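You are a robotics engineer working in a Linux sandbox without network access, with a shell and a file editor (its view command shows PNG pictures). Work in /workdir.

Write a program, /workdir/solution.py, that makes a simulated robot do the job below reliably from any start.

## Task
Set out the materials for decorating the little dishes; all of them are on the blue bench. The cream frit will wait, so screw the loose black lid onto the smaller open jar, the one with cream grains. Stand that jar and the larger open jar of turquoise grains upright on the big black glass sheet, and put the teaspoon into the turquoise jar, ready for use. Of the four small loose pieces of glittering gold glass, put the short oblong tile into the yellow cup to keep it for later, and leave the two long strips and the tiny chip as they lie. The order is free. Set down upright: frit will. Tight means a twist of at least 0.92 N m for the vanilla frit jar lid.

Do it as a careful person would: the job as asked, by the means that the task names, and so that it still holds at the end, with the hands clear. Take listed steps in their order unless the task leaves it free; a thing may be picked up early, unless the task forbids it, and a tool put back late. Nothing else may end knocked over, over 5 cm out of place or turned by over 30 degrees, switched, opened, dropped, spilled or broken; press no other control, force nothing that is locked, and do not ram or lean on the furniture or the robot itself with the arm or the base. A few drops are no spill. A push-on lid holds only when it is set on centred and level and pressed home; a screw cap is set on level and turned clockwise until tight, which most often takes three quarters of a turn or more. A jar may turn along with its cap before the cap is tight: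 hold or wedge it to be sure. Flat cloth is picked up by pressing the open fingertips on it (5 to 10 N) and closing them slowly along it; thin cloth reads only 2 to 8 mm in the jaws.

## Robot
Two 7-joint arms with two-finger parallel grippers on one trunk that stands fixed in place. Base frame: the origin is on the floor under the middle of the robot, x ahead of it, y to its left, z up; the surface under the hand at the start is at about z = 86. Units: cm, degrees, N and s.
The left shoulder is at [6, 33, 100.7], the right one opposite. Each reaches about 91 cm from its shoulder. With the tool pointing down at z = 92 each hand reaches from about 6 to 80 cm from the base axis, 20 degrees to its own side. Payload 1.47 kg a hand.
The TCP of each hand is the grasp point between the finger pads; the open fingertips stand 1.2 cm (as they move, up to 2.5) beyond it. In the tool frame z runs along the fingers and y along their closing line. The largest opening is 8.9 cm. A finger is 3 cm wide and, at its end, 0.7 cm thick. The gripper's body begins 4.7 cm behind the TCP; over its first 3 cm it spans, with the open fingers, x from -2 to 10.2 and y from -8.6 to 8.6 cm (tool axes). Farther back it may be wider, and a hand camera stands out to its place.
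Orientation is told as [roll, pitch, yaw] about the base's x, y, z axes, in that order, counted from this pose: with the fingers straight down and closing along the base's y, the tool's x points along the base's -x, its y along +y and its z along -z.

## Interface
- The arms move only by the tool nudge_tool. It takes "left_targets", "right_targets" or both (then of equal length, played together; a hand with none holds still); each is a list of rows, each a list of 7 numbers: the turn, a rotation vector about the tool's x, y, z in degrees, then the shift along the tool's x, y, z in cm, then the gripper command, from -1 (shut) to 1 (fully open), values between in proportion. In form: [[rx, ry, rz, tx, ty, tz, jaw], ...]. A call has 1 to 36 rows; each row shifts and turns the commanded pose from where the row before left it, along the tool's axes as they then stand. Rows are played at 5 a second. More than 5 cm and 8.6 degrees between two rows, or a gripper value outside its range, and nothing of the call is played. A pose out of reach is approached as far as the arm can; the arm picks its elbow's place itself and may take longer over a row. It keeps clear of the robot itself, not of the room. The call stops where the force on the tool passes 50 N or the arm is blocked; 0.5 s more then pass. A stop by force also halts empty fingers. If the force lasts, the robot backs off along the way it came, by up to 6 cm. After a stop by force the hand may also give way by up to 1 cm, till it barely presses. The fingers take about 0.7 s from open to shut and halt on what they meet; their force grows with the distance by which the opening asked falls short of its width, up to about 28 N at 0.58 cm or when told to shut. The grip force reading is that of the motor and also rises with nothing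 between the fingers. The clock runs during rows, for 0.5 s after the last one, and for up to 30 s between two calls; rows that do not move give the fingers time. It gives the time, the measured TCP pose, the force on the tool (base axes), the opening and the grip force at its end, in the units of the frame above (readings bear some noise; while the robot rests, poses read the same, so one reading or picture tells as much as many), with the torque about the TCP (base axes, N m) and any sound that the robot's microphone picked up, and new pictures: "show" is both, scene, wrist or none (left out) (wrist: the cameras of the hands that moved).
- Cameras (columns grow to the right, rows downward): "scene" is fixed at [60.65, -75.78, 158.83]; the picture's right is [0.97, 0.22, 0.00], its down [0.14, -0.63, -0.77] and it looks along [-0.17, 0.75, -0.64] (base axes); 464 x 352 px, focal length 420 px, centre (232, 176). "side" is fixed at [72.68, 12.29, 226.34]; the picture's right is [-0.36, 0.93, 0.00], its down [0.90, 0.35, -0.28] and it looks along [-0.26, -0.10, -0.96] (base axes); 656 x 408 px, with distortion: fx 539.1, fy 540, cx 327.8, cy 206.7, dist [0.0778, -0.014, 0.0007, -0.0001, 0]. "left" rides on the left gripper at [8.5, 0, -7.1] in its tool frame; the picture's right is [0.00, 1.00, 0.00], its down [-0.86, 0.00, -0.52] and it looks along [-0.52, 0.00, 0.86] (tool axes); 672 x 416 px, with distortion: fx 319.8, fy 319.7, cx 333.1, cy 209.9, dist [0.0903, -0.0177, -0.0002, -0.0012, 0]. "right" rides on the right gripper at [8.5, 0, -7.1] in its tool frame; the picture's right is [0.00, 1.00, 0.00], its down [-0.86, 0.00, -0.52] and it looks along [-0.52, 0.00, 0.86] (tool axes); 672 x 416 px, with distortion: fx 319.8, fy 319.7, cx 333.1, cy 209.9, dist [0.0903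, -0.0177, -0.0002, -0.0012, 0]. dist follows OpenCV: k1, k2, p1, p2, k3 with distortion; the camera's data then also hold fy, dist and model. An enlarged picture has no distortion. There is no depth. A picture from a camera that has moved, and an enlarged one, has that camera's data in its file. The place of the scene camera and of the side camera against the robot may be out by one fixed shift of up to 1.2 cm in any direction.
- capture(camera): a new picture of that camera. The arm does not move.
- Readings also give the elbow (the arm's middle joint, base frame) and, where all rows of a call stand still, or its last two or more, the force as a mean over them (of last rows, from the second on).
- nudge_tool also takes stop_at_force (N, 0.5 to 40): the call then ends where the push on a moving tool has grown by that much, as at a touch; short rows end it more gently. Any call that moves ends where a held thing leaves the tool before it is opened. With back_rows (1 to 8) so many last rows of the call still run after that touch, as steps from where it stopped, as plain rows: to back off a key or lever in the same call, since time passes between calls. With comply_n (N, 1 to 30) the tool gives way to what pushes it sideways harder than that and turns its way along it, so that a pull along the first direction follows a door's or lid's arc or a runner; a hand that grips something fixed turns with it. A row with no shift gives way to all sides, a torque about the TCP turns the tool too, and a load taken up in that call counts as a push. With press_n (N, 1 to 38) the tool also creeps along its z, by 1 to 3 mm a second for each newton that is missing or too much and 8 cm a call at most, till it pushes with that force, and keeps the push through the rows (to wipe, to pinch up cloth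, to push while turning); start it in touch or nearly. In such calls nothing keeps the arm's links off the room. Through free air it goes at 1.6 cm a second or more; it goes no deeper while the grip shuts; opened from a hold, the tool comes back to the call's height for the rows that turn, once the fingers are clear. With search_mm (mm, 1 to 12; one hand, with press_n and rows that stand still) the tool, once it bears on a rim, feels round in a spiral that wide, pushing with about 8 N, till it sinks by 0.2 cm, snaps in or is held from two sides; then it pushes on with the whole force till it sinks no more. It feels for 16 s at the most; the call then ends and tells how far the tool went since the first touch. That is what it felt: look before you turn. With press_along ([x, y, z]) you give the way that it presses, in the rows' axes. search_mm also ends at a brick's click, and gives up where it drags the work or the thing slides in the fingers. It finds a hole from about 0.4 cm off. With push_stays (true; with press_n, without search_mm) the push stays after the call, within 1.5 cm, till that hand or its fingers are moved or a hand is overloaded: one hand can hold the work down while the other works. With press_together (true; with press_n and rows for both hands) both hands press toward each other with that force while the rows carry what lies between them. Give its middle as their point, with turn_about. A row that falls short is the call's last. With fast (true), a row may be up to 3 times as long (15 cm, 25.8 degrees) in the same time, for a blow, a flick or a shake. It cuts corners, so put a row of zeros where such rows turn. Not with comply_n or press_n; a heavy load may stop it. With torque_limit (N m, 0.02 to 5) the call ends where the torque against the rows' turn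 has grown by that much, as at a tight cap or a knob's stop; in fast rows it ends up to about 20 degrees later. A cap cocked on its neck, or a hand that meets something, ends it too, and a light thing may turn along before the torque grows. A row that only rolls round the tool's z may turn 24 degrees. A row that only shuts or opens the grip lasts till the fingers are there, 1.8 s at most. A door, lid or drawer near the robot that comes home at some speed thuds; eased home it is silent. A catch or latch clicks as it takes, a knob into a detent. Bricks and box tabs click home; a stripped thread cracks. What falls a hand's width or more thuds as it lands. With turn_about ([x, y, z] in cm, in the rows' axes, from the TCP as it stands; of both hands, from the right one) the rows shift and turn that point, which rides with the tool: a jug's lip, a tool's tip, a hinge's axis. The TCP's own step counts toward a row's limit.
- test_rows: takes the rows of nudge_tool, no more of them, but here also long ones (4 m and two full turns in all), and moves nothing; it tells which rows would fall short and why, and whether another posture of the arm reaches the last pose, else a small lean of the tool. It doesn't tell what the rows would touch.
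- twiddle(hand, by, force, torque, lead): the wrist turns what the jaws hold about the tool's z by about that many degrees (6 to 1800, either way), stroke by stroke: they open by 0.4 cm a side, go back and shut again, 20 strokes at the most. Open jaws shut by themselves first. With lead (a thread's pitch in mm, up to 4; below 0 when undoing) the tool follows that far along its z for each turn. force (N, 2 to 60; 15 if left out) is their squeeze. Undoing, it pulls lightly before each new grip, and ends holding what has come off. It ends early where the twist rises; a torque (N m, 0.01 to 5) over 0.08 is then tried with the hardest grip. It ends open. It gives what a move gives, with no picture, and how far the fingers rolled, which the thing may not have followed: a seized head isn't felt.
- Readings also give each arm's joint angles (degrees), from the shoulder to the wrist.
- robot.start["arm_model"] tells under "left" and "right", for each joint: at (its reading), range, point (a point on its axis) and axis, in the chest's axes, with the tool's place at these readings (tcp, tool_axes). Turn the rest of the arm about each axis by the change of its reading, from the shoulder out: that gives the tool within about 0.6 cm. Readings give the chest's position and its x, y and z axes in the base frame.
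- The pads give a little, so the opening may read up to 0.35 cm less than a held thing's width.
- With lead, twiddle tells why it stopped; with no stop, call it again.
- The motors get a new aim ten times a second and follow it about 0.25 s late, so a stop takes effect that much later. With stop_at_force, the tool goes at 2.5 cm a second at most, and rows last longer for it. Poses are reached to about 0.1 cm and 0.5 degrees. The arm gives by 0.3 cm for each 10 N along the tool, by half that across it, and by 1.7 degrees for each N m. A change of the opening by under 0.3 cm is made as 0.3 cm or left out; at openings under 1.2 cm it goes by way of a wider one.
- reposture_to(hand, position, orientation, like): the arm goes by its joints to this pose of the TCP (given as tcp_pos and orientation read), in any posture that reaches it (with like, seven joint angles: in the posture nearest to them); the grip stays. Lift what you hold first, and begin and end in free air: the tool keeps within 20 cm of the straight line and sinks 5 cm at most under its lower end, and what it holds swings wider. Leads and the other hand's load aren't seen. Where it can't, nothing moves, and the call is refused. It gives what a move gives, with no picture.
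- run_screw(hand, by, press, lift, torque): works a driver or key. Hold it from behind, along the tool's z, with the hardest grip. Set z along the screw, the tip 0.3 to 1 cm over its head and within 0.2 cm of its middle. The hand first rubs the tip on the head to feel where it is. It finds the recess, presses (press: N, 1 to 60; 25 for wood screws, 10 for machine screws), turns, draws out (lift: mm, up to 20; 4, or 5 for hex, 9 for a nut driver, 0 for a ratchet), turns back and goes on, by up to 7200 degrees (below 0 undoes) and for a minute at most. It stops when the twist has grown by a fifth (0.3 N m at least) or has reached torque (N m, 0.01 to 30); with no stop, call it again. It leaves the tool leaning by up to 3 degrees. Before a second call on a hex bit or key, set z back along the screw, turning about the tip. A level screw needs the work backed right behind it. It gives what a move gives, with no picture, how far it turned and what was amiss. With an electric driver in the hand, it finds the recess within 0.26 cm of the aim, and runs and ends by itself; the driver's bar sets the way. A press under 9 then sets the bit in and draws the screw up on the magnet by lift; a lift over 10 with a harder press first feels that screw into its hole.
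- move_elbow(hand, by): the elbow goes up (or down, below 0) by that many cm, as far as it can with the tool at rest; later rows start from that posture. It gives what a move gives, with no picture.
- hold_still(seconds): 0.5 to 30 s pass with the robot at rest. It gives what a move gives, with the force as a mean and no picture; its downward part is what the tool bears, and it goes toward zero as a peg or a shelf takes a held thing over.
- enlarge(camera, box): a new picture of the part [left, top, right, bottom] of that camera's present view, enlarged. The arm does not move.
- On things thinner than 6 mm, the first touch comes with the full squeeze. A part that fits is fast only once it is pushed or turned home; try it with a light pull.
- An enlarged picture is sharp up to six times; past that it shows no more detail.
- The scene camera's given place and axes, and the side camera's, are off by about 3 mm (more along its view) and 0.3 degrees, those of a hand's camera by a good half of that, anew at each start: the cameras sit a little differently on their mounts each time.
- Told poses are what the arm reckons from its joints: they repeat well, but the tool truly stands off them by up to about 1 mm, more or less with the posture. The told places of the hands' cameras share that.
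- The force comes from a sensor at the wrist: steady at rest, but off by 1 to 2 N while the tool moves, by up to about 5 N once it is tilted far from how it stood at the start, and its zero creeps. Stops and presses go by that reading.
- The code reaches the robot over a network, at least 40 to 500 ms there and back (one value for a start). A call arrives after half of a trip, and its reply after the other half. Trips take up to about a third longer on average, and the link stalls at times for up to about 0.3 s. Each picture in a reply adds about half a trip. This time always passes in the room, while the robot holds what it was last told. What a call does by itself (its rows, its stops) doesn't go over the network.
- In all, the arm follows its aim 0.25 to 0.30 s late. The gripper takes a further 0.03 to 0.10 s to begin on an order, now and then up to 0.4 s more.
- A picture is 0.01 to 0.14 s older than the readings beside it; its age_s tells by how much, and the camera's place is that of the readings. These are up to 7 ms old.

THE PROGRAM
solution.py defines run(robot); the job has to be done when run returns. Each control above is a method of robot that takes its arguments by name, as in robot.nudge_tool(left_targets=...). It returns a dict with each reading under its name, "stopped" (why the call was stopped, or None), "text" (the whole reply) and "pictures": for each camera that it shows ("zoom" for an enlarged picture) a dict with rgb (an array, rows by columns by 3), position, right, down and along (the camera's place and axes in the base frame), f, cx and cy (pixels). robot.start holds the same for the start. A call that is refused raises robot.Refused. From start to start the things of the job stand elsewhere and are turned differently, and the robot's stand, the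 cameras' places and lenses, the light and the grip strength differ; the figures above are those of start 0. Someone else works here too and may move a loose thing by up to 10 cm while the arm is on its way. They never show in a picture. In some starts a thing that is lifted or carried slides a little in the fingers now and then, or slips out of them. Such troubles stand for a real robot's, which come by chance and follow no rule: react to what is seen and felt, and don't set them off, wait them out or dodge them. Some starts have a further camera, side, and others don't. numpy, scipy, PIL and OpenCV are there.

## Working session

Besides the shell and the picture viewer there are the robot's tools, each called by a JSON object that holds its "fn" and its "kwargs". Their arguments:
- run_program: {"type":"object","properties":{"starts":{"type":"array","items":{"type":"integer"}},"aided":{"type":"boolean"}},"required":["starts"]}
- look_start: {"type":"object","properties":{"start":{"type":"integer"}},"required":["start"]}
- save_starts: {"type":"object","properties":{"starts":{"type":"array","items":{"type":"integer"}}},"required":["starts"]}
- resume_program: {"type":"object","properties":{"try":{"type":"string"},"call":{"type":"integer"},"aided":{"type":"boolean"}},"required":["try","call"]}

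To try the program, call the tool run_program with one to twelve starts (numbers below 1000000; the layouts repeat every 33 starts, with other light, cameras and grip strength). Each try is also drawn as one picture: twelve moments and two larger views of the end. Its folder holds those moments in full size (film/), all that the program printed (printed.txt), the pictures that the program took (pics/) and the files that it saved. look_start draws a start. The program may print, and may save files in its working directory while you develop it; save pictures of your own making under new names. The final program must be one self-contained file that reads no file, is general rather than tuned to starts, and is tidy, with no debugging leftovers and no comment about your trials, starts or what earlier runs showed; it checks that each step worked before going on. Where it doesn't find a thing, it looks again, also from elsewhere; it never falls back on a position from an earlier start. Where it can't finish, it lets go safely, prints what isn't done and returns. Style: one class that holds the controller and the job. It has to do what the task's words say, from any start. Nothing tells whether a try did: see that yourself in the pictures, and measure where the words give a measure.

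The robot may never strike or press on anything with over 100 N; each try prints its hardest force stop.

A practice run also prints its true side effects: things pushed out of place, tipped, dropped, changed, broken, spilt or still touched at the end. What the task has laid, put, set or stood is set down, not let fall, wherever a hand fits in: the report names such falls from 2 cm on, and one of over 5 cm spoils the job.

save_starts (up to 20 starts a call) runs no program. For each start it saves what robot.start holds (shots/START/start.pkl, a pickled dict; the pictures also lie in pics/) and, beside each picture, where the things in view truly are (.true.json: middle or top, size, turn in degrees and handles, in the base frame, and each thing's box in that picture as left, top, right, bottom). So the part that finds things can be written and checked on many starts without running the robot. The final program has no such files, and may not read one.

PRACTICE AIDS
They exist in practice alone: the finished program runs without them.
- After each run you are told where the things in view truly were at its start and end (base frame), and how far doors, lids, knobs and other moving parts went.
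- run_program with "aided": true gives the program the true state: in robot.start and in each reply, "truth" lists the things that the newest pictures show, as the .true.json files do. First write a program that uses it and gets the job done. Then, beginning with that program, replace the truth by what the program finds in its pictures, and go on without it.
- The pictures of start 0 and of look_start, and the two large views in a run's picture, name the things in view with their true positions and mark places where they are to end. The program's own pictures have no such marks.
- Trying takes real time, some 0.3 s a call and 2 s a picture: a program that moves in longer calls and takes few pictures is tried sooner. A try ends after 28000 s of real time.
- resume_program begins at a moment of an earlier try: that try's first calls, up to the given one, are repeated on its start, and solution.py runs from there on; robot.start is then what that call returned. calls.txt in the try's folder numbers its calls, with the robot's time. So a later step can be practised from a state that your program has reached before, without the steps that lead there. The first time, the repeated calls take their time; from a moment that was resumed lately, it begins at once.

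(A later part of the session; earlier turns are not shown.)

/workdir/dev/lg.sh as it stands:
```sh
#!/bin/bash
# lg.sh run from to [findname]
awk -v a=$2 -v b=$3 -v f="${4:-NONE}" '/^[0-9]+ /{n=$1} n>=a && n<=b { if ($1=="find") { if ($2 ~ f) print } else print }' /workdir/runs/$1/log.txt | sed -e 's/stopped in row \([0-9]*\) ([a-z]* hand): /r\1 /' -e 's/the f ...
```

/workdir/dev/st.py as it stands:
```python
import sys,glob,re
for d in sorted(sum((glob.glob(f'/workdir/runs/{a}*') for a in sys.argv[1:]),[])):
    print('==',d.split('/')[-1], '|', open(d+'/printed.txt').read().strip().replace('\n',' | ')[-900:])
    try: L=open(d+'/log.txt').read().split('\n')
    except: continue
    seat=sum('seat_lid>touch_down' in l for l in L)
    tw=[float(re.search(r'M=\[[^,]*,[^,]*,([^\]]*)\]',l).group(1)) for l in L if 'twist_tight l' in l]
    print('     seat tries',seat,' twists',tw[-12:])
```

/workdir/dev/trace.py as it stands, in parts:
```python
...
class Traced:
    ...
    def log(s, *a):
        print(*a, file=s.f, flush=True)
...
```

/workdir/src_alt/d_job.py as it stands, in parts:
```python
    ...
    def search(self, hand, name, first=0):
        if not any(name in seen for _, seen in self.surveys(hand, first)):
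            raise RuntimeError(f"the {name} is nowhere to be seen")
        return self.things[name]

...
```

{"fn": "run_program", "kwargs": {"starts": [144,145,146,147,148,149,150,151,152,153,154,155]}}

```text
start 144: the program ran to its end; ended at 354 s after 146 calls; force stops 0; side effects: none; picture: runs/032_start144/film.png
truly, at the start (base frame, cm): dichroic glass tile middle [66.3, 8.7, 86.4], turned -123.0 degrees; frit cup middle [45.2, 24.8, 88.8], turned 70.0 degrees; vanilla frit jar middle [47.7, -0.4, 90.5], turned 96.0 degrees; big black glass sheet middle [66.4, -5.7, 86.1], turned -90.0 degrees; turquoise frit jar middle [39.2, -13.6, 91.5], turned 45.0 degrees; teaspoon middle [40.6, -48.6, 86.7], turned -142.0 degrees; vanilla frit jar lid middle [41.0, 9.0, 86.8], turned -90.0 degrees
truly, at the end (base frame, cm): dichroic glass tile middle [45.0, 24.1, 86.5], turned -120.0 degrees; frit cup middle [45.2, 24.7, 88.8], turned 70.0 degrees; vanilla frit jar middle [59.1, -5.9, 90.8], turned -1.0 degrees; big black glass sheet middle [66.4, -5.7, 86.1], turned -90.0 degrees; turquoise frit jar middle [58.8, -19.6, 91.8], turned 45.0 degrees; teaspoon middle [60.2, -18.4, 95.1], turned -145.0 degrees; vanilla frit jar lid middle [59.1, -5.9, 94.9], turned -88.0 degrees; wide dichroic glass strip middle [63.5, 7.9, 86.4], turned 129.0 degrees; small dichroic glass chip middle [66.3, 6.7, 86.4], turned 166.0 degrees; thin dichroic glass strip middle [67.5, 6.5, 86.4], turned 45.0 degrees; big white glass sheet middle [77.6, -17.9, 86.4], turned -90.0 degrees; white glass square middle [58.5, -38.5, 86.1], turned -88.0 degrees; black glass square middle [58.5, -62.5, 86.1], turned -89.0 degrees; long clear glass sheet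 middle [85.9, 15.7, 86.4], turned 53.0 degrees; narrow glue brush middle [92.5, -4.9, 86.4], turned -92.0 degrees; fused white glass blank middle [57.2, -75.5, 86.3], turned -92.0 degrees
truly, parts that move: kiln power switch turns from -13 (shut) to 13 (open) degrees: -13 at the start, -13 to -13 on the way, -13 at the end
The job is done.

start 145: the program ran to its end; ended at 613 s after 231 calls; force stops 0; side effects: none; picture: runs/032_start145/film.png
truly, at the start (base frame, cm): dichroic glass tile middle [71.3, 18.7, 86.4], turned -123.0 degrees; frit cup middle [35.4, 29.8, 88.8], turned -40.0 degrees; vanilla frit jar middle [37.4, 9.0, 90.5], turned -30.0 degrees; big black glass sheet middle [71.4, 4.3, 86.1], turned -90.0 degrees; turquoise frit jar middle [34.7, -8.7, 91.5], turned 18.0 degrees; teaspoon middle [37.4, -35.9, 86.7], turned -126.0 degrees; vanilla frit jar lid middle [46.0, 19.0, 86.8], turned -90.0 degrees
truly, at the end (base frame, cm): dichroic glass tile middle [35.4, 29.1, 86.5], turned -128.0 degrees; frit cup middle [35.5, 29.8, 88.8], turned -40.0 degrees; vanilla frit jar middle [64.2, 12.4, 90.8], turned 7.0 degrees; big black glass sheet middle [71.4, 4.3, 86.1], turned -90.0 degrees; turquoise frit jar middle [63.6, -9.3, 91.8], turned 18.0 degrees; teaspoon middle [64.3, -7.4, 94.9], turned -120.0 degrees; vanilla frit jar lid middle [64.2, 12.4, 94.9], turned -78.0 degrees; wide dichroic glass strip middle [68.5, 17.9, 86.4], turned 129.0 degrees; small dichroic glass chip middle [71.3, 16.7, 86.4], turned 166.0 degrees; thin dichroic glass strip middle [72.5, 16.5, 86.4], turned 45.0 degrees; big white glass sheet middle [82.6, -7.9, 86.4], turned -90.0 degrees; long clear glass sheet middle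 [90.9, 25.7, 86.4], turned 53.0 degrees; narrow glue brush middle [97.5, 5.1, 86.4], turned -92.0 degrees; fused white glass blank middle [62.2, -65.5, 86.3], turned -92.0 degrees; wide wash brush middle [101.5, 17.1, 86.4], turned -88.0 degrees; black glass square middle [63.5, -52.5, 86.1], turned -89.0 degrees
Setback in start_lid: the lid slid in the fingers
Setback in start_lid: the lid does not bear the jar when it is lifted
Setback in start_lid: the lid does not bear the jar when it is lifted
The job is done.

start 146: the program ran to its end; ended at 415 s after 170 calls; force stops 0; side effects: none; picture: runs/032_start146/film.png
truly, at the start (base frame, cm): dichroic glass tile middle [66.3, 18.7, 86.4], turned -123.0 degrees; frit cup middle [37.7, 45.6, 88.8], turned -130.0 degrees; vanilla frit jar middle [30.1, 20.2, 90.5], turned 139.0 degrees; big black glass sheet middle [66.4, 4.3, 86.1], turned -90.0 degrees; turquoise frit jar middle [37.8, -1.9, 91.5], turned 113.0 degrees; teaspoon middle [49.7, -20.1, 86.7], turned -89.0 degrees; vanilla frit jar lid middle [41.0, 19.0, 86.8], turned -90.0 degrees
truly, at the end (base frame, cm): dichroic glass tile middle [37.7, 45.7, 86.5], turned -118.0 degrees; frit cup middle [37.7, 45.7, 88.8], turned -130.0 degrees; vanilla frit jar middle [59.7, 9.7, 90.8], turned 45.0 degrees; big black glass sheet middle [66.4, 4.3, 86.1], turned -90.0 degrees; turquoise frit jar middle [58.9, -9.5, 91.8], turned 113.0 degrees; teaspoon middle [58.7, -7.4, 95.6], turned -86.0 degrees; vanilla frit jar lid middle [59.7, 9.7, 94.9], turned 42.0 degrees; wide dichroic glass strip middle [63.5, 17.9, 86.4], turned 129.0 degrees; small dichroic glass chip middle [66.3, 16.6, 86.4], turned 170.0 degrees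; thin dichroic glass strip middle [67.5, 16.5, 86.4], turned 44.0 degrees; big white glass sheet middle [77.6, -7.9, 86.4], turned -90.0 degrees; long clear glass sheet middle [85.9, 25.7, 86.4], turned 53.0 degrees; narrow glue brush middle [92.5, 5.1, 86.4], turned -92.0 degrees; fused white glass blank middle [57.2, -65.5, 86.3], turned -92.0 degrees; black glass square middle [58.5, -52.5, 86.1], turned -89.0 degrees; kiln door middle [70.1, -86.9, 114.5], turned to 0.0 degrees (shut 0.0, open 110.0)
truly, parts that move: kiln door turns from 0 (shut) to 110 (open) degrees: 0 at the start, 0 to 0 on the way, 0 at the end
The job is done.

start 147: the program ran to its end; ended at 371 s after 148 calls; force stops 0; side effects: none; picture: runs/032_start147/film.png
truly, at the start (base frame, cm): dichroic glass tile middle [66.3, 13.7, 86.4], turned -123.0 degrees; frit cup middle [31.5, 37.9, 88.8], turned 52.0 degrees; vanilla frit jar middle [29.7, 5.2, 90.5], turned 79.0 degrees; big black glass sheet middle [66.4, -0.7, 86.1], turned -90.0 degrees; turquoise frit jar middle [44.2, -4.1, 91.5], turned -160.0 degrees; teaspoon middle [36.2, -48.8, 86.7], turned -68.0 degrees; vanilla frit jar lid middle [41.0, 14.0, 86.8], turned -90.0 degrees; white glass square middle [58.5, -33.5, 86.1], turned -88.0 degrees
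truly, at the end (base frame, cm): dichroic glass tile middle [31.3, 37.4, 86.5], turned -117.0 degrees; frit cup middle [31.5, 38.0, 88.8], turned 52.0 degrees; vanilla frit jar middle [59.7, 5.1, 90.8], turned -31.0 degrees; big black glass sheet middle [66.4, -0.7, 86.1], turned -90.0 degrees; turquoise frit jar middle [59.2, -14.8, 91.8], turned -160.0 degrees; teaspoon middle [58.5, -12.9, 95.3], turned -72.0 degrees; vanilla frit jar lid middle [59.7, 5.1, 94.9], turned -98.0 degrees; wide dichroic glass strip middle [63.5, 12.9, 86.4], turned 129.0 degrees; small dichroic glass chip middle [66.3, 11.7, 86.4], turned 166.0 degrees; thin dichroic glass strip middle [67.5, 11.5, 86.4], turned 45.0 degrees; big white glass sheet middle [77.6, -12.9, 86.4], turned -90.0 degrees; long clear glass sheet middle [85.9, 20.7, 86.4], turned 53.0 degrees; narrow glue brush middle [92.5, 0.1, 86.4], turned -92.0 degrees; fused white glass blank middle [57.2, -70.5, 86.3], turned -92.0 degrees; black glass square middle [58.5, -57.5, 86.1], turned -89.0 degrees; wide wash brush middle [96.5, 12.1, 86.4], turned -88.0 degrees
truly, parts that move: kiln power switch turns from -13 (shut) to 13 (open) degrees: -13 at the start, -13 to -13 on the way, -13 at the end
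The job is done.

start 148: the program ran to its end; ended at 410 s after 152 calls; force stops 0; side effects: none; picture: runs/032_start148/film.png
truly, at the start (base frame, cm): dichroic glass tile middle [71.3, 13.7, 86.4], turned -123.0 degrees; frit cup middle [49.6, 23.8, 88.8], turned 33.0 degrees; vanilla frit jar middle [40.6, -5.8, 90.5], turned 83.0 degrees; big black glass sheet middle [71.4, -0.7, 86.1], turned -90.0 degrees; turquoise frit jar middle [52.2, -16.9, 91.5], turned 81.0 degrees; teaspoon middle [36.4, -33.2, 86.7], turned 171.0 degrees; vanilla frit jar lid middle [46.0, 14.0, 86.8], turned -90.0 degrees
truly, at the end (base frame, cm): dichroic glass tile middle [49.7, 23.5, 86.5], turned -122.0 degrees; frit cup middle [49.7, 23.8, 88.8], turned 33.0 degrees; vanilla frit jar middle [64.2, 6.7, 90.8], turned -45.0 degrees; big black glass sheet middle [71.4, -0.7, 86.1], turned -90.0 degrees; turquoise frit jar middle [64.2, -7.9, 91.8], turned 81.0 degrees; teaspoon middle [66.1, -8.1, 95.2], turned 167.0 degrees; vanilla frit jar lid middle [64.2, 6.7, 94.9], turned -118.0 degrees; wide dichroic glass strip middle [68.5, 12.9, 86.4], turned 129.0 degrees; thin dichroic glass strip middle [72.5, 11.5, 86.4], turned 45.0 degrees; big white glass sheet middle [82.6, -12.9, 86.4], turned -90.0 degrees; long clear glass sheet middle [90.9, 20.7, 86.4], turned 53.0 degrees; narrow glue brush middle [97.5, 0.1, 86.4], turned -92.0 degrees; fused white glass blank middle [62.2, -70.5, 86.3], turned -92.0 degrees; wide wash brush middle [101.5, 12.1, 86.4], turned -88.0 degrees; black glass square middle [63.5, -57.5, 86.1], turned -89.0 degrees
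The job is done.

start 149: the program ran to its end; ended at 420 s after 178 calls; force stops 0; side effects: none; picture: runs/032_start149/film.png
truly, at the start (base frame, cm): dichroic glass tile middle [66.3, 8.7, 86.4], turned -123.0 degrees; frit cup middle [46.2, 34.7, 88.8], turned 30.0 degrees; vanilla frit jar middle [29.5, 11.1, 90.5], turned -157.0 degrees; big black glass sheet middle [66.4, -5.7, 86.1], turned -90.0 degrees; turquoise frit jar middle [38.4, -17.4, 91.5], turned 61.0 degrees; teaspoon middle [27.6, -14.4, 86.7], turned 103.0 degrees; vanilla frit jar lid middle [41.0, 9.0, 86.8], turned -90.0 degrees; wide dichroic glass strip middle [63.5, 7.9, 86.4], turned 129.0 degrees
truly, at the end (base frame, cm): dichroic glass tile middle [46.4, 34.9, 86.5], turned -115.0 degrees; frit cup middle [46.3, 34.8, 88.8], turned 29.0 degrees; vanilla frit jar middle [59.3, -0.2, 90.8], turned 103.0 degrees; big black glass sheet middle [66.4, -5.7, 86.1], turned -90.0 degrees; turquoise frit jar middle [58.8, -19.6, 91.8], turned 61.0 degrees; teaspoon middle [59.0, -21.4, 95.0], turned 104.0 degrees; vanilla frit jar lid middle [59.3, -0.2, 94.9], turned -1.0 degrees; wide dichroic glass strip middle [63.5, 7.9, 86.4], turned 129.0 degrees; small dichroic glass chip middle [66.3, 6.7, 86.4], turned 166.0 degrees; thin dichroic glass strip middle [67.5, 6.5, 86.4], turned 45.0 degrees; big white glass sheet middle [77.6, -17.9, 86.4], turned -90.0 degrees; long clear glass sheet middle [85.9, 15.7, 86.4], turned 53.0 degrees; narrow glue brush middle [92.5, -4.9, 86.4], turned -92.0 degrees; black glass square middle [58.5, -62.5, 86.1], turned -89.0 degrees; fused white glass blank middle [57.2, -75.5, 86.3], turned -92.0 degrees;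 clear glass square middle [58.5, -50.5, 86.1], turned -93.0 degrees
Setback in start_lid: the lid slid in the fingers
The job is done.

start 150: the program ran to its end; ended at 361 s after 150 calls; force stops 0; side effects: none; picture: runs/032_start150/film.png
truly, at the start (base frame, cm): dichroic glass tile middle [66.3, 13.7, 86.4], turned -123.0 degrees; frit cup middle [28.1, 32.5, 88.8], turned -82.0 degrees; vanilla frit jar middle [32.5, -1.8, 90.5], turned -54.0 degrees; big black glass sheet middle [66.4, -0.7, 86.1], turned -90.0 degrees; turquoise frit jar middle [29.8, -15.0, 91.5], turned 79.0 degrees; teaspoon middle [45.8, -27.9, 86.7], turned -30.0 degrees; vanilla frit jar lid middle [41.0, 14.0, 86.8], turned -90.0 degrees; white glass square middle [58.5, -33.5, 86.1], turned -88.0 degrees; wide dichroic glass strip middle [63.5, 12.9, 86.4], turned 129.0 degrees
truly, at the end (base frame, cm): dichroic glass tile middle [28.2, 32.8, 86.5], turned -120.0 degrees; frit cup middle [28.1, 32.6, 88.8], turned -82.0 degrees; vanilla frit jar middle [59.3, 4.8, 90.8], turned -153.0 degrees; big black glass sheet middle [66.4, -0.7, 86.1], turned -90.0 degrees; turquoise frit jar middle [59.3, -14.9, 91.8], turned 79.0 degrees; teaspoon middle [58.6, -13.2, 94.8], turned -71.0 degrees; vanilla frit jar lid middle [59.3, 4.8, 94.9], turned -89.0 degrees; wide dichroic glass strip middle [63.5, 12.9, 86.4], turned 129.0 degrees; small dichroic glass chip middle [66.3, 11.7, 86.4], turned 166.0 degrees; thin dichroic glass strip middle [67.5, 11.5, 86.4], turned 45.0 degrees; big white glass sheet middle [77.6, -12.9, 86.4], turned -90.0 degrees; long clear glass sheet middle [85.9, 20.7, 86.4], turned 53.0 degrees; narrow glue brush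 middle [92.5, 0.1, 86.4], turned -92.0 degrees; fused white glass blank middle [57.2, -70.5, 86.3], turned -92.0 degrees; black glass square middle [58.5, -57.5, 86.1], turned -89.0 degrees; wide wash brush middle [96.5, 12.1, 86.4], turned -88.0 degrees
The job is done.

start 151: the program ran to its end; ended at 400 s after 170 calls; force stops 0; side effects: none; picture: runs/032_start151/film.png
truly, at the start (base frame, cm): dichroic glass tile middle [66.3, 13.7, 86.4], turned -123.0 degrees; frit cup middle [48.6, 30.9, 88.8], turned 159.0 degrees; vanilla frit jar middle [29.8, -12.2, 90.5], turned 17.0 degrees; big black glass sheet middle [66.4, -0.7, 86.1], turned -90.0 degrees; turquoise frit jar middle [41.4, -12.8, 91.5], turned 52.0 degrees; teaspoon middle [39.6, -47.2, 86.7], turned 63.0 degrees; vanilla frit jar lid middle [41.0, 14.0, 86.8], turned -90.0 degrees
truly, at the end (base frame, cm): dichroic glass tile middle [48.4, 30.7, 86.5], turned -121.0 degrees; frit cup middle [48.7, 31.2, 88.8], turned 159.0 degrees; vanilla frit jar middle [59.4, 4.6, 90.8], turned -75.0 degrees; big black glass sheet middle [66.4, -0.7, 86.1], turned -90.0 degrees; turquoise frit jar middle [59.0, -15.0, 91.8], turned 53.0 degrees; teaspoon middle [59.6, -17.2, 95.5], turned 110.0 degrees; vanilla frit jar lid middle [59.4, 4.6, 94.9], turned -84.0 degrees; wide dichroic glass strip middle [63.5, 12.9, 86.4], turned 129.0 degrees; small dichroic glass chip middle [66.3, 11.7, 86.4], turned 166.0 degrees; thin dichroic glass strip middle [67.5, 11.5, 86.4], turned 45.0 degrees; big white glass sheet middle [77.6, -12.9, 86.4], turned -90.0 degrees; long clear glass sheet middle [85.9, 20.7, 86.4], turned 53.0 degrees; narrow glue brush middle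 [92.5, 0.1, 86.4], turned -92.0 degrees; fused white glass blank middle [57.2, -70.5, 86.3], turned -92.0 degrees; black glass square middle [58.5, -57.5, 86.1], turned -89.0 degrees; wide wash brush middle [96.5, 12.1, 86.4], turned -88.0 degrees
truly, parts that move: kiln power switch turns from -13 (shut) to 13 (open) degrees: -13 at the start, -13 to -13 on the way, -13 at the end
Setback in stand_turquoise: the turquoise jar slipped out of the fingers
The job is done.

start 152: the program ran to its end; ended at 341 s after 144 calls; force stops 0; side effects: none; picture: runs/032_start152/film.png
truly, at the start (base frame, cm): dichroic glass tile middle [66.3, 13.7, 86.4], turned -123.0 degrees; frit cup middle [56.0, 31.0, 88.8], turned 106.0 degrees; vanilla frit jar middle [46.7, 2.6, 90.5], turned 56.0 degrees; big black glass sheet middle [66.4, -0.7, 86.1], turned -90.0 degrees; turquoise frit jar middle [46.5, -35.4, 91.5], turned 165.0 degrees; teaspoon middle [32.7, -13.3, 86.7], turned 63.0 degrees; vanilla frit jar lid middle [41.0, 14.0, 86.8], turned -90.0 degrees; wide dichroic glass strip middle [63.5, 12.9, 86.4], turned 129.0 degrees
truly, at the end (base frame, cm): dichroic glass tile middle [55.8, 30.8, 86.5], turned -121.0 degrees; frit cup middle [56.0, 31.1, 88.8], turned 105.0 degrees; vanilla frit jar middle [59.4, 7.2, 90.8], turned -22.0 degrees; big black glass sheet middle [66.4, -0.7, 86.1], turned -90.0 degrees; turquoise frit jar middle [59.3, -14.9, 91.8], turned 164.0 degrees; teaspoon middle [59.9, -16.9, 95.4], turned 111.0 degrees; vanilla frit jar lid middle [59.4, 7.2, 94.9], turned -63.0 degrees; wide dichroic glass strip middle [63.5, 12.9, 86.4], turned 129.0 degrees; small dichroic glass chip middle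 [66.3, 11.7, 86.4], turned 166.0 degrees; thin dichroic glass strip middle [67.5, 11.5, 86.4], turned 45.0 degrees; big white glass sheet middle [77.6, -12.9, 86.4], turned -90.0 degrees; long clear glass sheet middle [85.9, 20.7, 86.4], turned 53.0 degrees; narrow glue brush middle [92.5, 0.1, 86.4], turned -92.0 degrees; fused white glass blank middle [57.2, -70.5, 86.3], turned -92.0 degrees; black glass square middle [58.5, -57.5, 86.1], turned -89.0 degrees; wide wash brush middle [96.5, 12.1, 86.4], turned -88.0 degrees
truly, parts that move: kiln power switch turns from -13 (shut) to 13 (open) degrees: -13 at the start, -13 to -13 on the way, -13 at the end
The job is done.

start 153: the program ran to its end; ended at 341 s after 144 calls; force stops 0; side effects: none; picture: runs/032_start153/film.png
truly, at the start (base frame, cm): dichroic glass tile middle [66.3, 18.7, 86.4], turned -123.0 degrees; frit cup middle [40.3, 41.5, 88.8], turned 124.0 degrees; vanilla frit jar middle [31.1, 12.0, 90.5], turned -111.0 degrees; big black glass sheet middle [66.4, 4.3, 86.1], turned -90.0 degrees; turquoise frit jar middle [46.2, -12.5, 91.5], turned -5.0 degrees; teaspoon middle [45.7, -42.0, 86.7], turned 124.0 degrees; vanilla frit jar lid middle [41.0, 19.0, 86.8], turned -90.0 degrees
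truly, at the end (base frame, cm): dichroic glass tile middle [40.3, 41.2, 86.5], turned -125.0 degrees; frit cup middle [40.5, 41.6, 88.8], turned 123.0 degrees; vanilla frit jar middle [59.2, 10.0, 90.8], turned 151.0 degrees; big black glass sheet middle [66.4, 4.3, 86.1], turned -90.0 degrees; turquoise frit jar middle [59.0, -3.9, 91.8], turned -5.0 degrees; teaspoon middle [60.1, -5.5, 95.1], turned 121.0 degrees; vanilla frit jar lid middle [59.2, 10.0, 94.9], turned -54.0 degrees; wide dichroic glass strip middle [63.5, 17.9, 86.4], turned 129.0 degrees; small dichroic glass chip middle [66.3, 16.7, 86.4], turned 166.0 degrees; thin dichroic glass strip middle [67.5, 16.5, 86.4], turned 45.0 degrees; big white glass sheet middle [77.6, -7.9, 86.4], turned -90.0 degrees; long clear glass sheet middle [85.9, 25.7, 86.4], turned 53.0 degrees; narrow glue brush middle [92.5, 5.1, 86.4], turned -92.0 degrees; fused white glass blank middle [57.2, -65.5, 86.3], turned -92.0 degrees; black glass square middle [58.5, -52.5, 86.1], turned -89.0 degrees; kiln door middle [70.1, -86.9, 114.5], turned to 0.0 degrees (shut 0.0, open 110.0)
truly, parts that move: kiln door turns from 0 (shut) to 110 (open) degrees: 0 at the start, 0 to 0 on the way, 0 at the end
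The job is done.

start 154: the program ran to its end; ended at 459 s after 192 calls; force stops 0; side effects: none; picture: runs/032_start154/film.png
truly, at the start (base frame, cm): dichroic glass tile middle [66.3, 18.7, 86.4], turned -123.0 degrees; frit cup middle [46.9, 45.3, 88.8], turned 14.0 degrees; vanilla frit jar middle [31.6, -9.6, 90.5], turned -133.0 degrees; big black glass sheet middle [66.4, 4.3, 86.1], turned -90.0 degrees; turquoise frit jar middle [43.7, -22.0, 91.5], turned 3.0 degrees; teaspoon middle [28.7, -33.9, 86.7], turned -108.0 degrees; vanilla frit jar lid middle [41.0, 19.0, 86.8], turned -90.0 degrees; white glass square middle [58.5, -28.5, 86.1], turned -88.0 degrees
truly, at the end (base frame, cm): dichroic glass tile middle [46.8, 44.6, 86.5], turned -123.0 degrees; frit cup middle [47.0, 45.2, 88.8], turned 14.0 degrees; vanilla frit jar middle [59.2, 10.1, 90.8], turned 105.0 degrees; big black glass sheet middle [66.4, 4.3, 86.1], turned -90.0 degrees; turquoise frit jar middle [58.9, -9.3, 91.8], turned 11.0 degrees; teaspoon middle [58.6, -8.0, 94.5], turned -68.0 degrees; vanilla frit jar lid middle [59.2, 10.1, 94.9], turned -108.0 degrees; wide dichroic glass strip middle [63.5, 17.9, 86.4], turned 129.0 degrees; small dichroic glass chip middle [66.3, 16.6, 86.4], turned 167.0 degrees; thin dichroic glass strip middle [67.8, 16.3, 86.4], turned 44.0 degrees; big white glass sheet middle [77.6, -7.9, 86.4], turned -90.0 degrees; long clear glass sheet middle [85.9, 25.7, 86.4], turned 53.0 degrees; narrow glue brush middle [92.5, 5.1, 86.4], turned -92.0 degrees; fused white glass blank middle [57.2, -65.5, 86.3], turned -92.0 degrees; black glass square middle [58.5, -52.5, 86.1], turned -89.0 degrees; kiln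 door middle [70.1, -86.9, 114.5], turned to 0.0 degrees (shut 0.0, open 110.0)
truly, parts that move: kiln door turns from 0 (shut) to 110 (open) degrees: 0 at the start, 0 to 0 on the way, 0 at the end; kiln power switch turns from -13 (shut) to 13 (open) degrees: -13 at the start, -13 to -13 on the way, -13 at the end
Setback in put_spoon: the fingers missed the spoon
Setback in put_spoon: the spoon slipped out of the fingers
The job is done.

start 155: the program ran to its end; ended at 365 s after 147 calls; force stops 0; side effects: none; picture: runs/032_start155/film.png
truly, at the start (base frame, cm): dichroic glass tile middle [66.3, 8.7, 86.4], turned -123.0 degrees; frit cup middle [28.6, 28.5, 88.8], turned 151.0 degrees; vanilla frit jar middle [46.1, -1.8, 90.5], turned -152.0 degrees; big black glass sheet middle [66.4, -5.7, 86.1], turned -90.0 degrees; turquoise frit jar middle [42.9, -22.4, 91.5], turned -111.0 degrees; teaspoon middle [40.9, -49.7, 86.7], turned 16.0 degrees; vanilla frit jar lid middle [41.0, 9.0, 86.8], turned -90.0 degrees
truly, at the end (base frame, cm): dichroic glass tile middle [28.8, 29.0, 86.5], turned -122.0 degrees; frit cup middle [28.6, 28.5, 88.8], turned 151.0 degrees; vanilla frit jar middle [58.9, 0.8, 90.8], turned 105.0 degrees; big black glass sheet middle [66.4, -5.7, 86.1], turned -90.0 degrees; turquoise frit jar middle [58.5, -20.4, 91.8], turned -111.0 degrees; teaspoon middle [58.8, -22.2, 94.9], turned 107.0 degrees; vanilla frit jar lid middle [58.9, 0.8, 94.9], turned -85.0 degrees; wide dichroic glass strip middle [63.5, 7.9, 86.4], turned 129.0 degrees; small dichroic glass chip middle [66.3, 6.6, 86.4], turned 166.0 degrees; thin dichroic glass strip middle [67.5, 6.5, 86.4], turned 45.0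 degrees; big white glass sheet middle [77.6, -17.9, 86.4], turned -90.0 degrees; long clear glass sheet middle [85.9, 15.7, 86.4], turned 53.0 degrees; narrow glue brush middle [92.5, -4.9, 86.4], turned -92.0 degrees; black glass square middle [58.5, -62.5, 86.1], turned -89.0 degrees; fused white glass blank middle [57.2, -75.5, 86.3], turned -92.0 degrees; clear glass square middle [58.5, -50.5, 86.1], turned -93.0 degrees
The job is done.
```

```bash
cd /workdir; python3 dev/st.py 032 | grep -v "^=="; n=$(grep "start_lid" runs/032_start145/log.txt | head -1 | cut -d' ' -f1); W=175 dev/lg.sh 032_start145 $n $((n+100)) 'NONE' | grep -v "CAP\|set_jaws\|take_turn\|L>s"
```

```text
     seat tries 1  twists [0.05, 0.06, 0.03, 0.03, 0.0, 0.05, 0.87, 1.17]
     seat tries 4  twists [0.06, 0.06, 0.06, 0.06, 0.0, 0.71, 1.15]
     seat tries 2  twists [0.05, 0.05, 0.06, 0.05, 0.01, 0.27, 0.96, 1.18]
     seat tries 1  twists [0.04, 0.03, 0.0, 0.03, -0.02, 0.06, 0.04, 0.56, 1.19]
     seat tries 1  twists [0.03, 0.02, 0.0, 0.04, -0.02, 0.04, 0.05, 0.04, 0.29, -0.03, 1.01, 1.17]
     seat tries 3  twists [0.07, 0.08, 0.07, 0.05, 0.02, 0.07, 0.69, 1.12, 1.26]
     seat tries 2  twists [-0.01, 0.05, 0.04, 0.06, -0.01, 0.05, 0.33, 1.07, 1.22]
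     seat tries 1  twists [0.04, -0.01, 0.05, 0.53, 1.07, 0.89, 0.69, -0.01, 0.61, 0.68, 0.97, 1.19]
     seat tries 1  twists [0.05, 0.0, 0.02, 0.23, -0.01, 0.98, 1.15]
     seat tries 1  twists [0.05, 0.04, 0.06, 0.03, 0.0, 0.04, 0.83, 1.13, 1.2]
     seat tries 1  twists [0.06, 0.06, 0.0, 0.06, 0.07, 0.07, 0.06, 0.0, 0.78, 0.8, 1.1, 1.19]
     seat tries 2  twists [0.06, 0.04, 0.06, 0.05, -0.01, 0.06, 0.45, 1.17]
78 211.4 start_lid>take_round l n8 p=[45.92,18.83,90.81] o=[-0.1,-0.1,-69.6] F=[0.1,0.0,-0.4] M=[0.0,0.0,0.01] w=8.48 g=0.1 q7=132 
79 213.9 start_lid>take_round l n8 p=[45.9,18.84,88.18] o=[-0.1,-0.1,-69.6] F=[0.3,0.0,-0.1] M=[0.0,0.02,0.0] w=8.48 g=0.1 q7=131 
81 216.5 start_lid>take_round>grasp l n1 p=[45.91,18.83,88.2] o=[-0.1,-0.1,-69.6] F=[0.1,0.0,-0.2] M=[0.0,-0.01,0.0] w=6.59 g=25.8 q7=131 
82 218.2 start_lid l n4 p=[45.96,18.82,89.75] o=[-0.1,-0.1,-69.6] F=[0.1,0.1,-0.8] M=[-0.02,0.0,0.0] w=6.59 g=25.9 q7=132 
85 224.1 start_lid>seat_lid l n8 p=[37.36,8.81,97.74] o=[-0.1,0.1,-67.5] F=[0.1,0.0,-0.3] M=[0.0,0.0,0.01] w=6.52 g=23.9 q7=155 
86 225.6 start_lid>seat_lid l n3 p=[37.35,8.8,97.75] o=[-0.1,0.1,-67.5] F=[0.3,0.0,-0.2] M=[-0.01,0.04,0.01] w=6.52 g=24.3 q7=155 
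FREE HANDS
87 228.8 free_hands>set_down>fly l n12 p=[45.96,18.78,97.7] o=[-0.2,0.0,-69.5] F=[-0.2,0.1,-0.2] M=[-0.01,-0.03,0.01] w=6.52 g=24.5 q7=135 
88 236.5 free_hands>set_down>touch_down l n35 p=[45.94,18.79,88.04] o=[-0.1,0.0,-69.4] F=[0.4,-0.2,-0.1] M=[0.01,0.03,0.01] w=6.52 g=23.3 q7=131 STOP r34 touch
90 240.6 freed>free_hands>withdraw l n10 p=[45.89,18.78,107.0] o=[-0.1,-0.1,-69.5] F=[0.2,-0.1,-0.6] M=[0.01,0.02,0.0] w=7.15 g=0.0 q7=135 
93 251.3 surveys>to_viewpoint>fly l n36 p=[35.91,12.56,125.32] o=[-0.2,0.0,22.3] F=[0.3,-0.3,-0.4] M=[0.04,0.04,0.0] w=8.55 g=0.1 q7=-107 
94 252.9 surveys>to_viewpoint>fly l n4 p=[34.97,12.03,126.88] o=[-0.2,-0.1,0.0] F=[0.3,0.1,-0.2] M=[-0.02,0.04,0.0] w=8.55 g=0.1 q7=-127 
96 255.3 sight>fly>lift_elbow l n0 p=[34.99,12.0,126.86] o=[-0.1,0.0,0.0] F=[0.3,0.1,-0.2] M=[-0.02,0.04,0.01] w=8.55 g=0.0 q7=-132 
     | left hand out of reach, approached as far as the arm can: row 1
101 269.6 start_lid>take_round l n8 p=[45.92,18.85,90.59] o=[0.0,0.0,-69.6] F=[0.3,0.1,-0.4] M=[-0.02,0.04,0.01] w=8.55 g=0.0 q7=132 
102 272.0 start_lid>take_round l n8 p=[45.89,18.77,88.04] o=[0.0,0.1,-69.7] F=[0.2,0.3,-0.4] M=[-0.04,0.02,0.01] w=8.55 g=0.1 q7=131 
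104 274.8 start_lid>take_round>grasp l n1 p=[45.9,18.76,88.06] o=[0.0,0.0,-69.7] F=[0.2,0.2,-0.4] M=[-0.04,0.03,0.01] w=6.52 g=22.6 q7=131 
105 276.5 start_lid l n4 p=[45.93,18.75,89.53] o=[0.0,0.0,-69.7] F=[0.4,0.1,-0.6] M=[-0.02,0.04,0.0] w=6.52 g=22.8 q7=132 
108 282.9 start_lid>seat_lid l n8 p=[37.65,8.84,97.53] o=[-0.1,-0.1,-67.8] F=[0.4,0.3,-0.6] M=[-0.05,0.05,0.01] w=6.52 g=27.8 q7=154 
109 284.3 start_lid>seat_lid l n3 p=[37.65,8.84,97.53] o=[-0.1,-0.1,-67.8] F=[0.5,0.3,-0.5] M=[-0.05,0.06,0.01] w=6.52 g=27.4 q7=154 
110 287.9 start_lid>seat_lid>touch_down l n23 p=[37.7,8.82,96.44] o=[-0.1,0.0,-67.8] F=[0.0,0.4,0.2] M=[-0.06,0.01,0.01] w=6.52 g=28.2 q7=153 STOP r14 touch
111 296.0 start_lid l n36 p=[37.71,8.93,96.0] o=[0.0,-0.2,29.8] F=[0.8,0.5,-0.6] M=[0.01,0.06,0.01] w=6.52 g=27.0 q7=-98 
112 297.8 start_lid l n5 p=[37.66,8.96,96.78] o=[-0.1,-0.1,29.9] F=[0.4,0.1,-0.6] M=[-0.01,0.06,0.0] w=6.52 g=27.6 q7=-98 
113 299.5 start_lid l n4 p=[37.66,8.97,96.76] o=[-0.1,-0.1,29.9] F=[0.5,0.1,-0.5] M=[-0.02,0.07,0.0] w=6.52 g=27.8 q7=-98 
FREE HANDS
114 307.5 free_hands>set_down>fly l n36 p=[45.56,18.6,98.28] o=[-0.1,0.0,-77.2] F=[0.2,0.2,-0.5] M=[-0.03,0.01,0.0] w=6.52 g=27.2 q7=127 
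115 309.2 free_hands>set_down>fly l n4 p=[45.88,18.86,96.78] o=[-0.1,0.1,-69.9] F=[0.6,0.3,-0.5] M=[-0.04,0.07,0.01] w=6.52 g=26.9 q7=133 
116 316.4 free_hands>set_down>touch_down l n33 p=[45.83,18.87,88.04] o=[0.0,0.1,-69.9] F=[0.1,0.0,0.4] M=[0.01,0.02,0.01] w=6.52 g=27.4 q7=131 STOP r32 touch
118 320.7 freed>free_hands>withdraw l n10 p=[45.83,18.82,106.98] o=[-0.1,0.0,-69.5] F=[0.4,0.1,-0.6] M=[-0.01,0.04,0.0] w=7.13 g=0.0 q7=134 
121 331.4 surveys>to_viewpoint>fly l n36 p=[35.78,12.46,125.26] o=[-0.2,-0.1,22.3] F=[0.4,-0.1,-0.3] M=[0.01,0.05,0.01] w=8.53 g=0.0 q7=-110 
122 333.1 surveys>to_viewpoint>fly l n4 p=[34.96,11.96,126.83] o=[-0.2,-0.2,0.0] F=[0.1,0.1,-0.3] M=[-0.03,0.01,0.01] w=8.53 g=0.1 q7=-132 
124 335.9 sight>fly>lift_elbow l n0 p=[34.96,11.97,126.82] o=[-0.2,-0.1,0.1] F=[0.5,0.2,-0.7] M=[-0.03,0.07,0.0] w=8.53 g=0.0 q7=-138 
     | left hand out of reach, approached as far as the arm can: row 1
129 350.1 start_lid>take_round l n8 p=[45.92,18.89,90.64] o=[0.2,0.0,-69.6] F=[0.0,0.1,-0.4] M=[-0.02,-0.01,0.0] w=8.53 g=0.0 q7=131 
130 352.6 start_lid>take_round l n8 p=[45.89,18.84,87.97] o=[0.2,0.0,-69.5] F=[0.3,0.5,-0.5] M=[-0.07,0.04,0.01] w=8.53 g=0.0 q7=131 
132 355.1 start_lid>take_round>grasp l n1 p=[45.89,18.84,88.02] o=[0.2,0.0,-69.5] F=[0.3,-0.3,0.4] M=[-0.01,0.09,0.01] w=6.52 g=23.4 q7=131 
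133 356.7 start_lid l n4 p=[45.92,18.9,89.54] o=[0.3,0.0,-69.5] F=[0.3,0.1,-1.0] M=[-0.02,0.04,0.0] w=6.52 g=23.7 q7=131 
136 362.6 start_lid>seat_lid l n8 p=[37.79,8.54,97.48] o=[0.2,-0.1,-67.3] F=[0.2,0.2,-0.3] M=[-0.03,0.02,0.01] w=6.52 g=22.2 q7=151 
137 364.1 start_lid>seat_lid l n3 p=[37.78,8.54,97.49] o=[0.2,0.0,-67.3] F=[0.1,0.0,-0.5] M=[-0.01,0.01,0.0] w=6.52 g=22.7 q7=151 
138 367.1 start_lid>seat_lid>touch_down l n23 p=[37.81,8.53,96.6] o=[0.1,0.0,-67.3] F=[0.2,0.1,0.0] M=[-0.02,0.01,0.01] w=6.52 g=22.5 q7=151 STOP r11 touch
139 375.1 start_lid l n36 p=[37.8,8.5,96.57] o=[-0.2,0.4,29.7] F=[-1.6,0.1,8.8] M=[0.03,0.32,0.03] w=6.52 g=22.4 q7=-106 
140 376.9 start_lid l n5 p=[37.82,8.65,96.92] o=[-0.2,0.0,29.9] F=[0.7,0.4,-0.8] M=[-0.07,0.1,0.0] w=6.52 g=21.9 q7=-106 
141 378.5 start_lid l n4 p=[37.83,8.65,96.92] o=[-0.2,0.0,29.9] F=[0.4,0.4,-0.6] M=[-0.06,0.06,0.01] w=6.52 g=22.6 q7=-106 
FREE HANDS
142 386.6 free_hands>set_down>fly l n36 p=[45.61,18.61,98.42] o=[-0.1,-0.3,-77.4] F=[0.4,0.4,-0.6] M=[-0.06,0.04,0.0] w=6.48 g=27.2 q7=124 
143 388.2 free_hands>set_down>fly l n4 p=[45.76,18.86,96.92] o=[-0.1,-0.3,-69.8] F=[0.3,0.3,-0.1] M=[-0.05,0.05,0.01] w=6.48 g=27.8 q7=131 
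144 395.5 free_hands>set_down>touch_down l n33 p=[45.87,18.86,88.03] o=[-0.1,-0.2,-69.7] F=[0.1,0.4,-0.1] M=[-0.06,0.04,0.0] w=6.48 g=27.4 q7=130 STOP r32 touch
146 399.6 freed>free_hands>withdraw l n10 p=[45.78,18.79,107.0] o=[0.1,0.0,-69.9] F=[0.3,0.3,-0.5] M=[-0.04,0.03,0.0] w=7.13 g=0.0 q7=131 
149 410.4 surveys>to_viewpoint>fly l n36 p=[35.74,12.48,125.27] o=[-0.1,-0.2,22.5] F=[0.3,0.4,-0.6] M=[-0.06,0.04,0.01] w=8.53 g=0.2 q7=-118 
150 412.1 surveys>to_viewpoint>fly l n4 p=[34.91,11.95,126.84] o=[0.3,-0.3,0.2] F=[0.2,0.2,-0.7] M=[-0.03,0.02,0.0] w=8.53 g=0.1 q7=-139 
156 427.5 start_lid>take_round l n8 p=[45.65,19.32,90.59] o=[0.0,0.2,-69.1] F=[0.4,0.4,-0.3] M=[-0.06,0.06,0.01] w=8.53 g=0.0 q7=131 
157 430.0 start_lid>take_round l n8 p=[45.67,19.32,87.99] o=[0.0,0.2,-69.1] F=[0.4,0.4,-0.5] M=[-0.06,0.04,0.01] w=8.53 g=0.1 q7=130 
159 432.6 start_lid>take_round>grasp l n1 p=[45.67,19.3,88.04] o=[0.0,0.2,-69.1] F=[0.4,0.3,-0.2] M=[-0.05,0.05,0.01] w=6.52 g=23.8 q7=130 
160 434.3 start_lid l n4 p=[45.64,19.32,89.54] o=[0.0,0.2,-69.1] F=[0.3,0.2,-0.7] M=[-0.03,0.03,0.0] w=6.52 g=23.3 q7=131 
161 435.8 start_lid>skim l n3 p=[44.44,17.79,89.52] o=[0.0,0.2,-69.1] F=[0.4,0.5,-0.7] M=[-0.08,0.05,0.0] w=6.52 g=24.2 q7=133 
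164 441.6 start_lid>seat_lid l n8 p=[36.38,7.28,97.49] o=[0.2,0.1,-70.4] F=[0.4,0.3,-0.6] M=[-0.04,0.04,0.01] w=6.52 g=23.6 q7=150 
165 443.0 start_lid>seat_lid l n3 p=[36.38,7.27,97.5] o=[0.2,0.1,-70.4] F=[0.3,0.2,-0.5] M=[-0.04,0.04,0.0] w=6.52 g=23.8 q7=150 
166 445.4 start_lid>seat_lid>touch_down l n23 p=[36.42,7.22,97.05] o=[0.2,0.1,-70.4] F=[0.3,0.2,0.1] M=[-0.04,0.04,0.01] w=6.52 g=23.6 q7=150 STOP r8 touch
167 446.8 start_lid>seat_lid l n3 p=[36.43,7.21,97.03] o=[0.2,0.2,-70.4] F=[-0.4,0.7,3.0] M=[0.09,0.11,0.01] w=6.52 g=23.9 q7=150 
168 448.4 start_lid>seat_lid l n4 p=[36.37,7.35,97.33] o=[0.2,0.1,-70.4] F=[0.4,0.2,-0.7] M=[-0.03,0.06,0.0] w=6.52 g=23.4 q7=150 
169 449.9 start_lid>seat_lid l n3 p=[36.37,7.35,97.33] o=[0.2,0.1,-70.4] F=[0.3,0.2,-0.7] M=[-0.03,0.04,0.0] w=6.52 g=24.5 q7=150 
170 453.6 start_lid>seat_lid>touch_down l n23 p=[36.3,7.38,96.12] o=[0.2,0.1,-70.4] F=[0.8,0.3,-0.2] M=[-0.02,0.05,0.01] w=6.52 g=23.7 q7=150 STOP r14 touch
171 461.6 start_lid l n36 p=[36.38,7.42,95.89] o=[0.0,0.4,27.0] F=[-0.1,1.0,4.6] M=[0.02,0.08,0.07] w=6.52 g=23.8 q7=-108 
172 463.5 start_lid l n5 p=[36.38,7.49,96.35] o=[0.0,0.3,27.1] F=[0.1,0.3,-2.8] M=[-0.05,0.0,0.01] w=6.52 g=23.9 q7=-107 
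173 465.1 start_lid l n4 p=[36.39,7.49,96.35] o=[0.0,0.3,27.2] F=[0.1,0.2,-3.1] M=[-0.03,0.0,0.01] w=6.52 g=23.6 q7=-107 
```

```bash
cd /workdir; grep -h "take_round>grasp " runs/032_*/log.txt | sed -e 's/^[0-9]* [0-9.]* \([a-z_]*\)>.* w=\([0-9.]*\) g=\([0-9.]*\).*/\1 \2 \3/' | sort | awk '{a[$1]=a[$1]" "$2"/"$3} END{for(k in a) print k, a[k]}'
cat > /tmp/seat.py <<'EOF'
import glob,re
for f in sorted(glob.glob('/workdir/runs/02[3-9]_*/log.txt')+glob.glob('/workdir/runs/03*_*/log.txt')):
    out=[];zg=None
    for l in open(f):
        m=re.search(r'p=\[[^,]*,[^,]*,([\d.]+)\]',l)
        if not m: continue
        z=float(m[1])
        if 'start_lid>take_round>grasp ' in l: zg=z; out.append('|')
        if 'seat_lid>touch_down' in l: out.append('%.2f'%(z-zg))
        if ' start_lid l n3' in l and 'n36' in l: 
            F=re.search(r'F=\[[^,]*,[^,]*,([-\d.]+)\]',l)[1]
            out.append('[%.2f F%s%s]'%(z-zg,F,' STOP' if 'STOP' in l else ''))
        if ' start_lid>touch_down' in l: out.append('ok')
    print(f.split('/')[-2],' '.join(out))
EOF
python3 /tmp/seat.py
```

```text
carry  6.39/24.9 6.44/25.0 6.44/26.0 6.44/26.5 6.55/27.7 6.55/28.1 6.57/23.6 6.57/28.4 6.59/27.4 6.6/24.9 6.6/25.5 6.6/27.8 6.6/27.8 6.6/27.9 6.6/28.2 6.61/25.6 6.61/27.9 6.62/26.3 6.63/26.4 6.64/24.6 6.64/26.8 6.67/25.7 6.68/25.6 6.68/27.9 6.69/26.0
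start_lid  6.51/24.9 6.52/22.6 6.52/23.4 6.52/23.8 6.59/25.8 6.6/24.4 6.6/24.6 6.6/25.6 6.64/25.2 6.67/26.2 6.68/26.3 6.68/26.4 6.68/27.3 6.68/27.9 6.69/27.5 6.7/26.8
023_start100 | 8.05 [7.85 F7.6] ok
023_start101 | 8.04 [7.83 F6.3] ok
023_start102 | 8.06 [7.88 F6.8] ok
023_start103 | 9.00 9.01 8.95 8.05 [7.85 F5.9] ok
023_start104 | 7.99 [7.86 F6.0] ok
023_start105 | 8.03 [7.85 F6.5] ok
023_start106 | 8.02 [7.85 F8.5] ok
023_start107 | 7.99 [7.82 F5.6] ok
023_start108 | | 8.02 [7.81 F7.4] ok
023_start109 | 8.99 8.96 8.06 [7.85 F7.0] ok
023_start110 | 8.96 8.03 [7.83 F6.6] ok
023_start111 | 8.04 [7.86 F6.6] ok
026_start112 | 9.01 8.99 8.06 [7.86 F4.7] ok
026_start113 | 8.99 9.02 8.05 [7.85 F8.2] ok
026_start114 | | 8.07 [7.87 F7.4] ok
026_start115 | 9.01 8.07 [7.86 F5.2] ok
026_start116 | 8.03 [7.86 F8.3] ok
026_start117 | 8.98 8.08 [7.87 F6.7] ok
026_start118 | 9.01 8.99 8.97 8.09 [7.90 F7.1] ok
026_start119 | 8.06 [7.87 F6.4] ok
026_start120 | 9.00 8.07 [7.89 F8.4] ok
026_start121 | 8.05 [7.87 F7.5] ok
026_start122 | 8.95 8.04 [7.86 F5.9] ok
026_start123 | | | 9.02 8.03 [7.84 F6.7] ok
027_start122 
028_start114 | 8.05 [7.86 F7.3] ok
028_start122 | 8.04 [7.87 F5.9] ok
028_start123 | 8.06 [7.86 F6.8] ok
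028_start124 | 9.02 8.06 [7.84 F5.5] ok
028_start125 | 8.05 [7.85 F6.0] ok
028_start126 | 8.01 [7.83 F6.5] ok
028_start127 | | 8.02 [7.76 F5.5] ok
028_start128 | 8.03 ok
028_start129 | 8.03 [7.85 F4.4] ok
028_start130 | 9.00 9.00 8.03 [7.84 F6.3] ok
028_start131 | 8.07 [7.86 F6.1] ok
028_start132 | 8.05 [7.95 F1.0 STOP] ok
029_start129 
030_start133 | 9.00 8.05 [7.83 F4.7] ok
030_start134 | 8.04 [7.86 F7.1] ok
030_start135 | 9.01 9.01 8.08 [7.88 F6.1] ok
030_start136 | 9.24 9.19 | 8.03 [7.83 F6.6] ok
030_start137 | 8.97 8.99 8.96 8.03 [7.84 F6.5] ok
030_start138 | 9.00 9.02 8.05 [7.84 F6.3] ok
030_start139 | 8.08 [7.90 F8.9] ok
030_start140 | | 8.84 8.83 8.84 7.90 [7.70 F7.2] ok
030_start141 | 8.04 [7.84 F8.2] ok
030_start142 | 8.01 [7.82 F5.4] ok
030_start143 | 8.06 [7.85 F4.9] ok
030_start162 | 9.64 9.62 9.63 9.63 9.65 9.62 9.59 9.60 9.59 9.56 8.66 8.67 | 8.07 [7.89 F6.3] ok
031_start108 | 8.05 [7.88 F8.2] ok
031_start117 | 8.96 8.06 [7.85 F7.8] ok
031_start125 | 8.99 8.06 [7.85 F6.3] ok
031_start127 | | 8.96 8.04 [7.79 F6.3] ok
031_start133 | | | 9.00 8.06 [7.84 F5.0] ok
031_start162 | 8.03 [7.86 F6.9] ok
032_start144 | 8.06 [7.87 F5.0] ok
032_start145 | | 8.38 [7.94 F-0.6] | 8.58 [8.55 F8.8] | 9.01 8.08 [7.85 F4.6] ok
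032_start146 | 8.99 8.06 [7.84 F8.1] ok
032_start147 | 8.05 [7.85 F8.3] ok
032_start148 | 8.09 [7.91 F6.0] ok
032_start149 | | 9.00 8.98 8.03 [7.85 F5.8] ok
032_start150 | 8.98 8.09 [7.87 F7.4] ok
032_start151 | 8.06 [7.86 F6.3] ok
032_start152 | 8.06 [7.84 F4.5] ok
032_start153 | 8.03 [7.85 F6.7] ok
032_start154 | 8.08 [7.87 F6.2] ok
032_start155 | 8.95 8.03 [7.83 F7.8] ok
```

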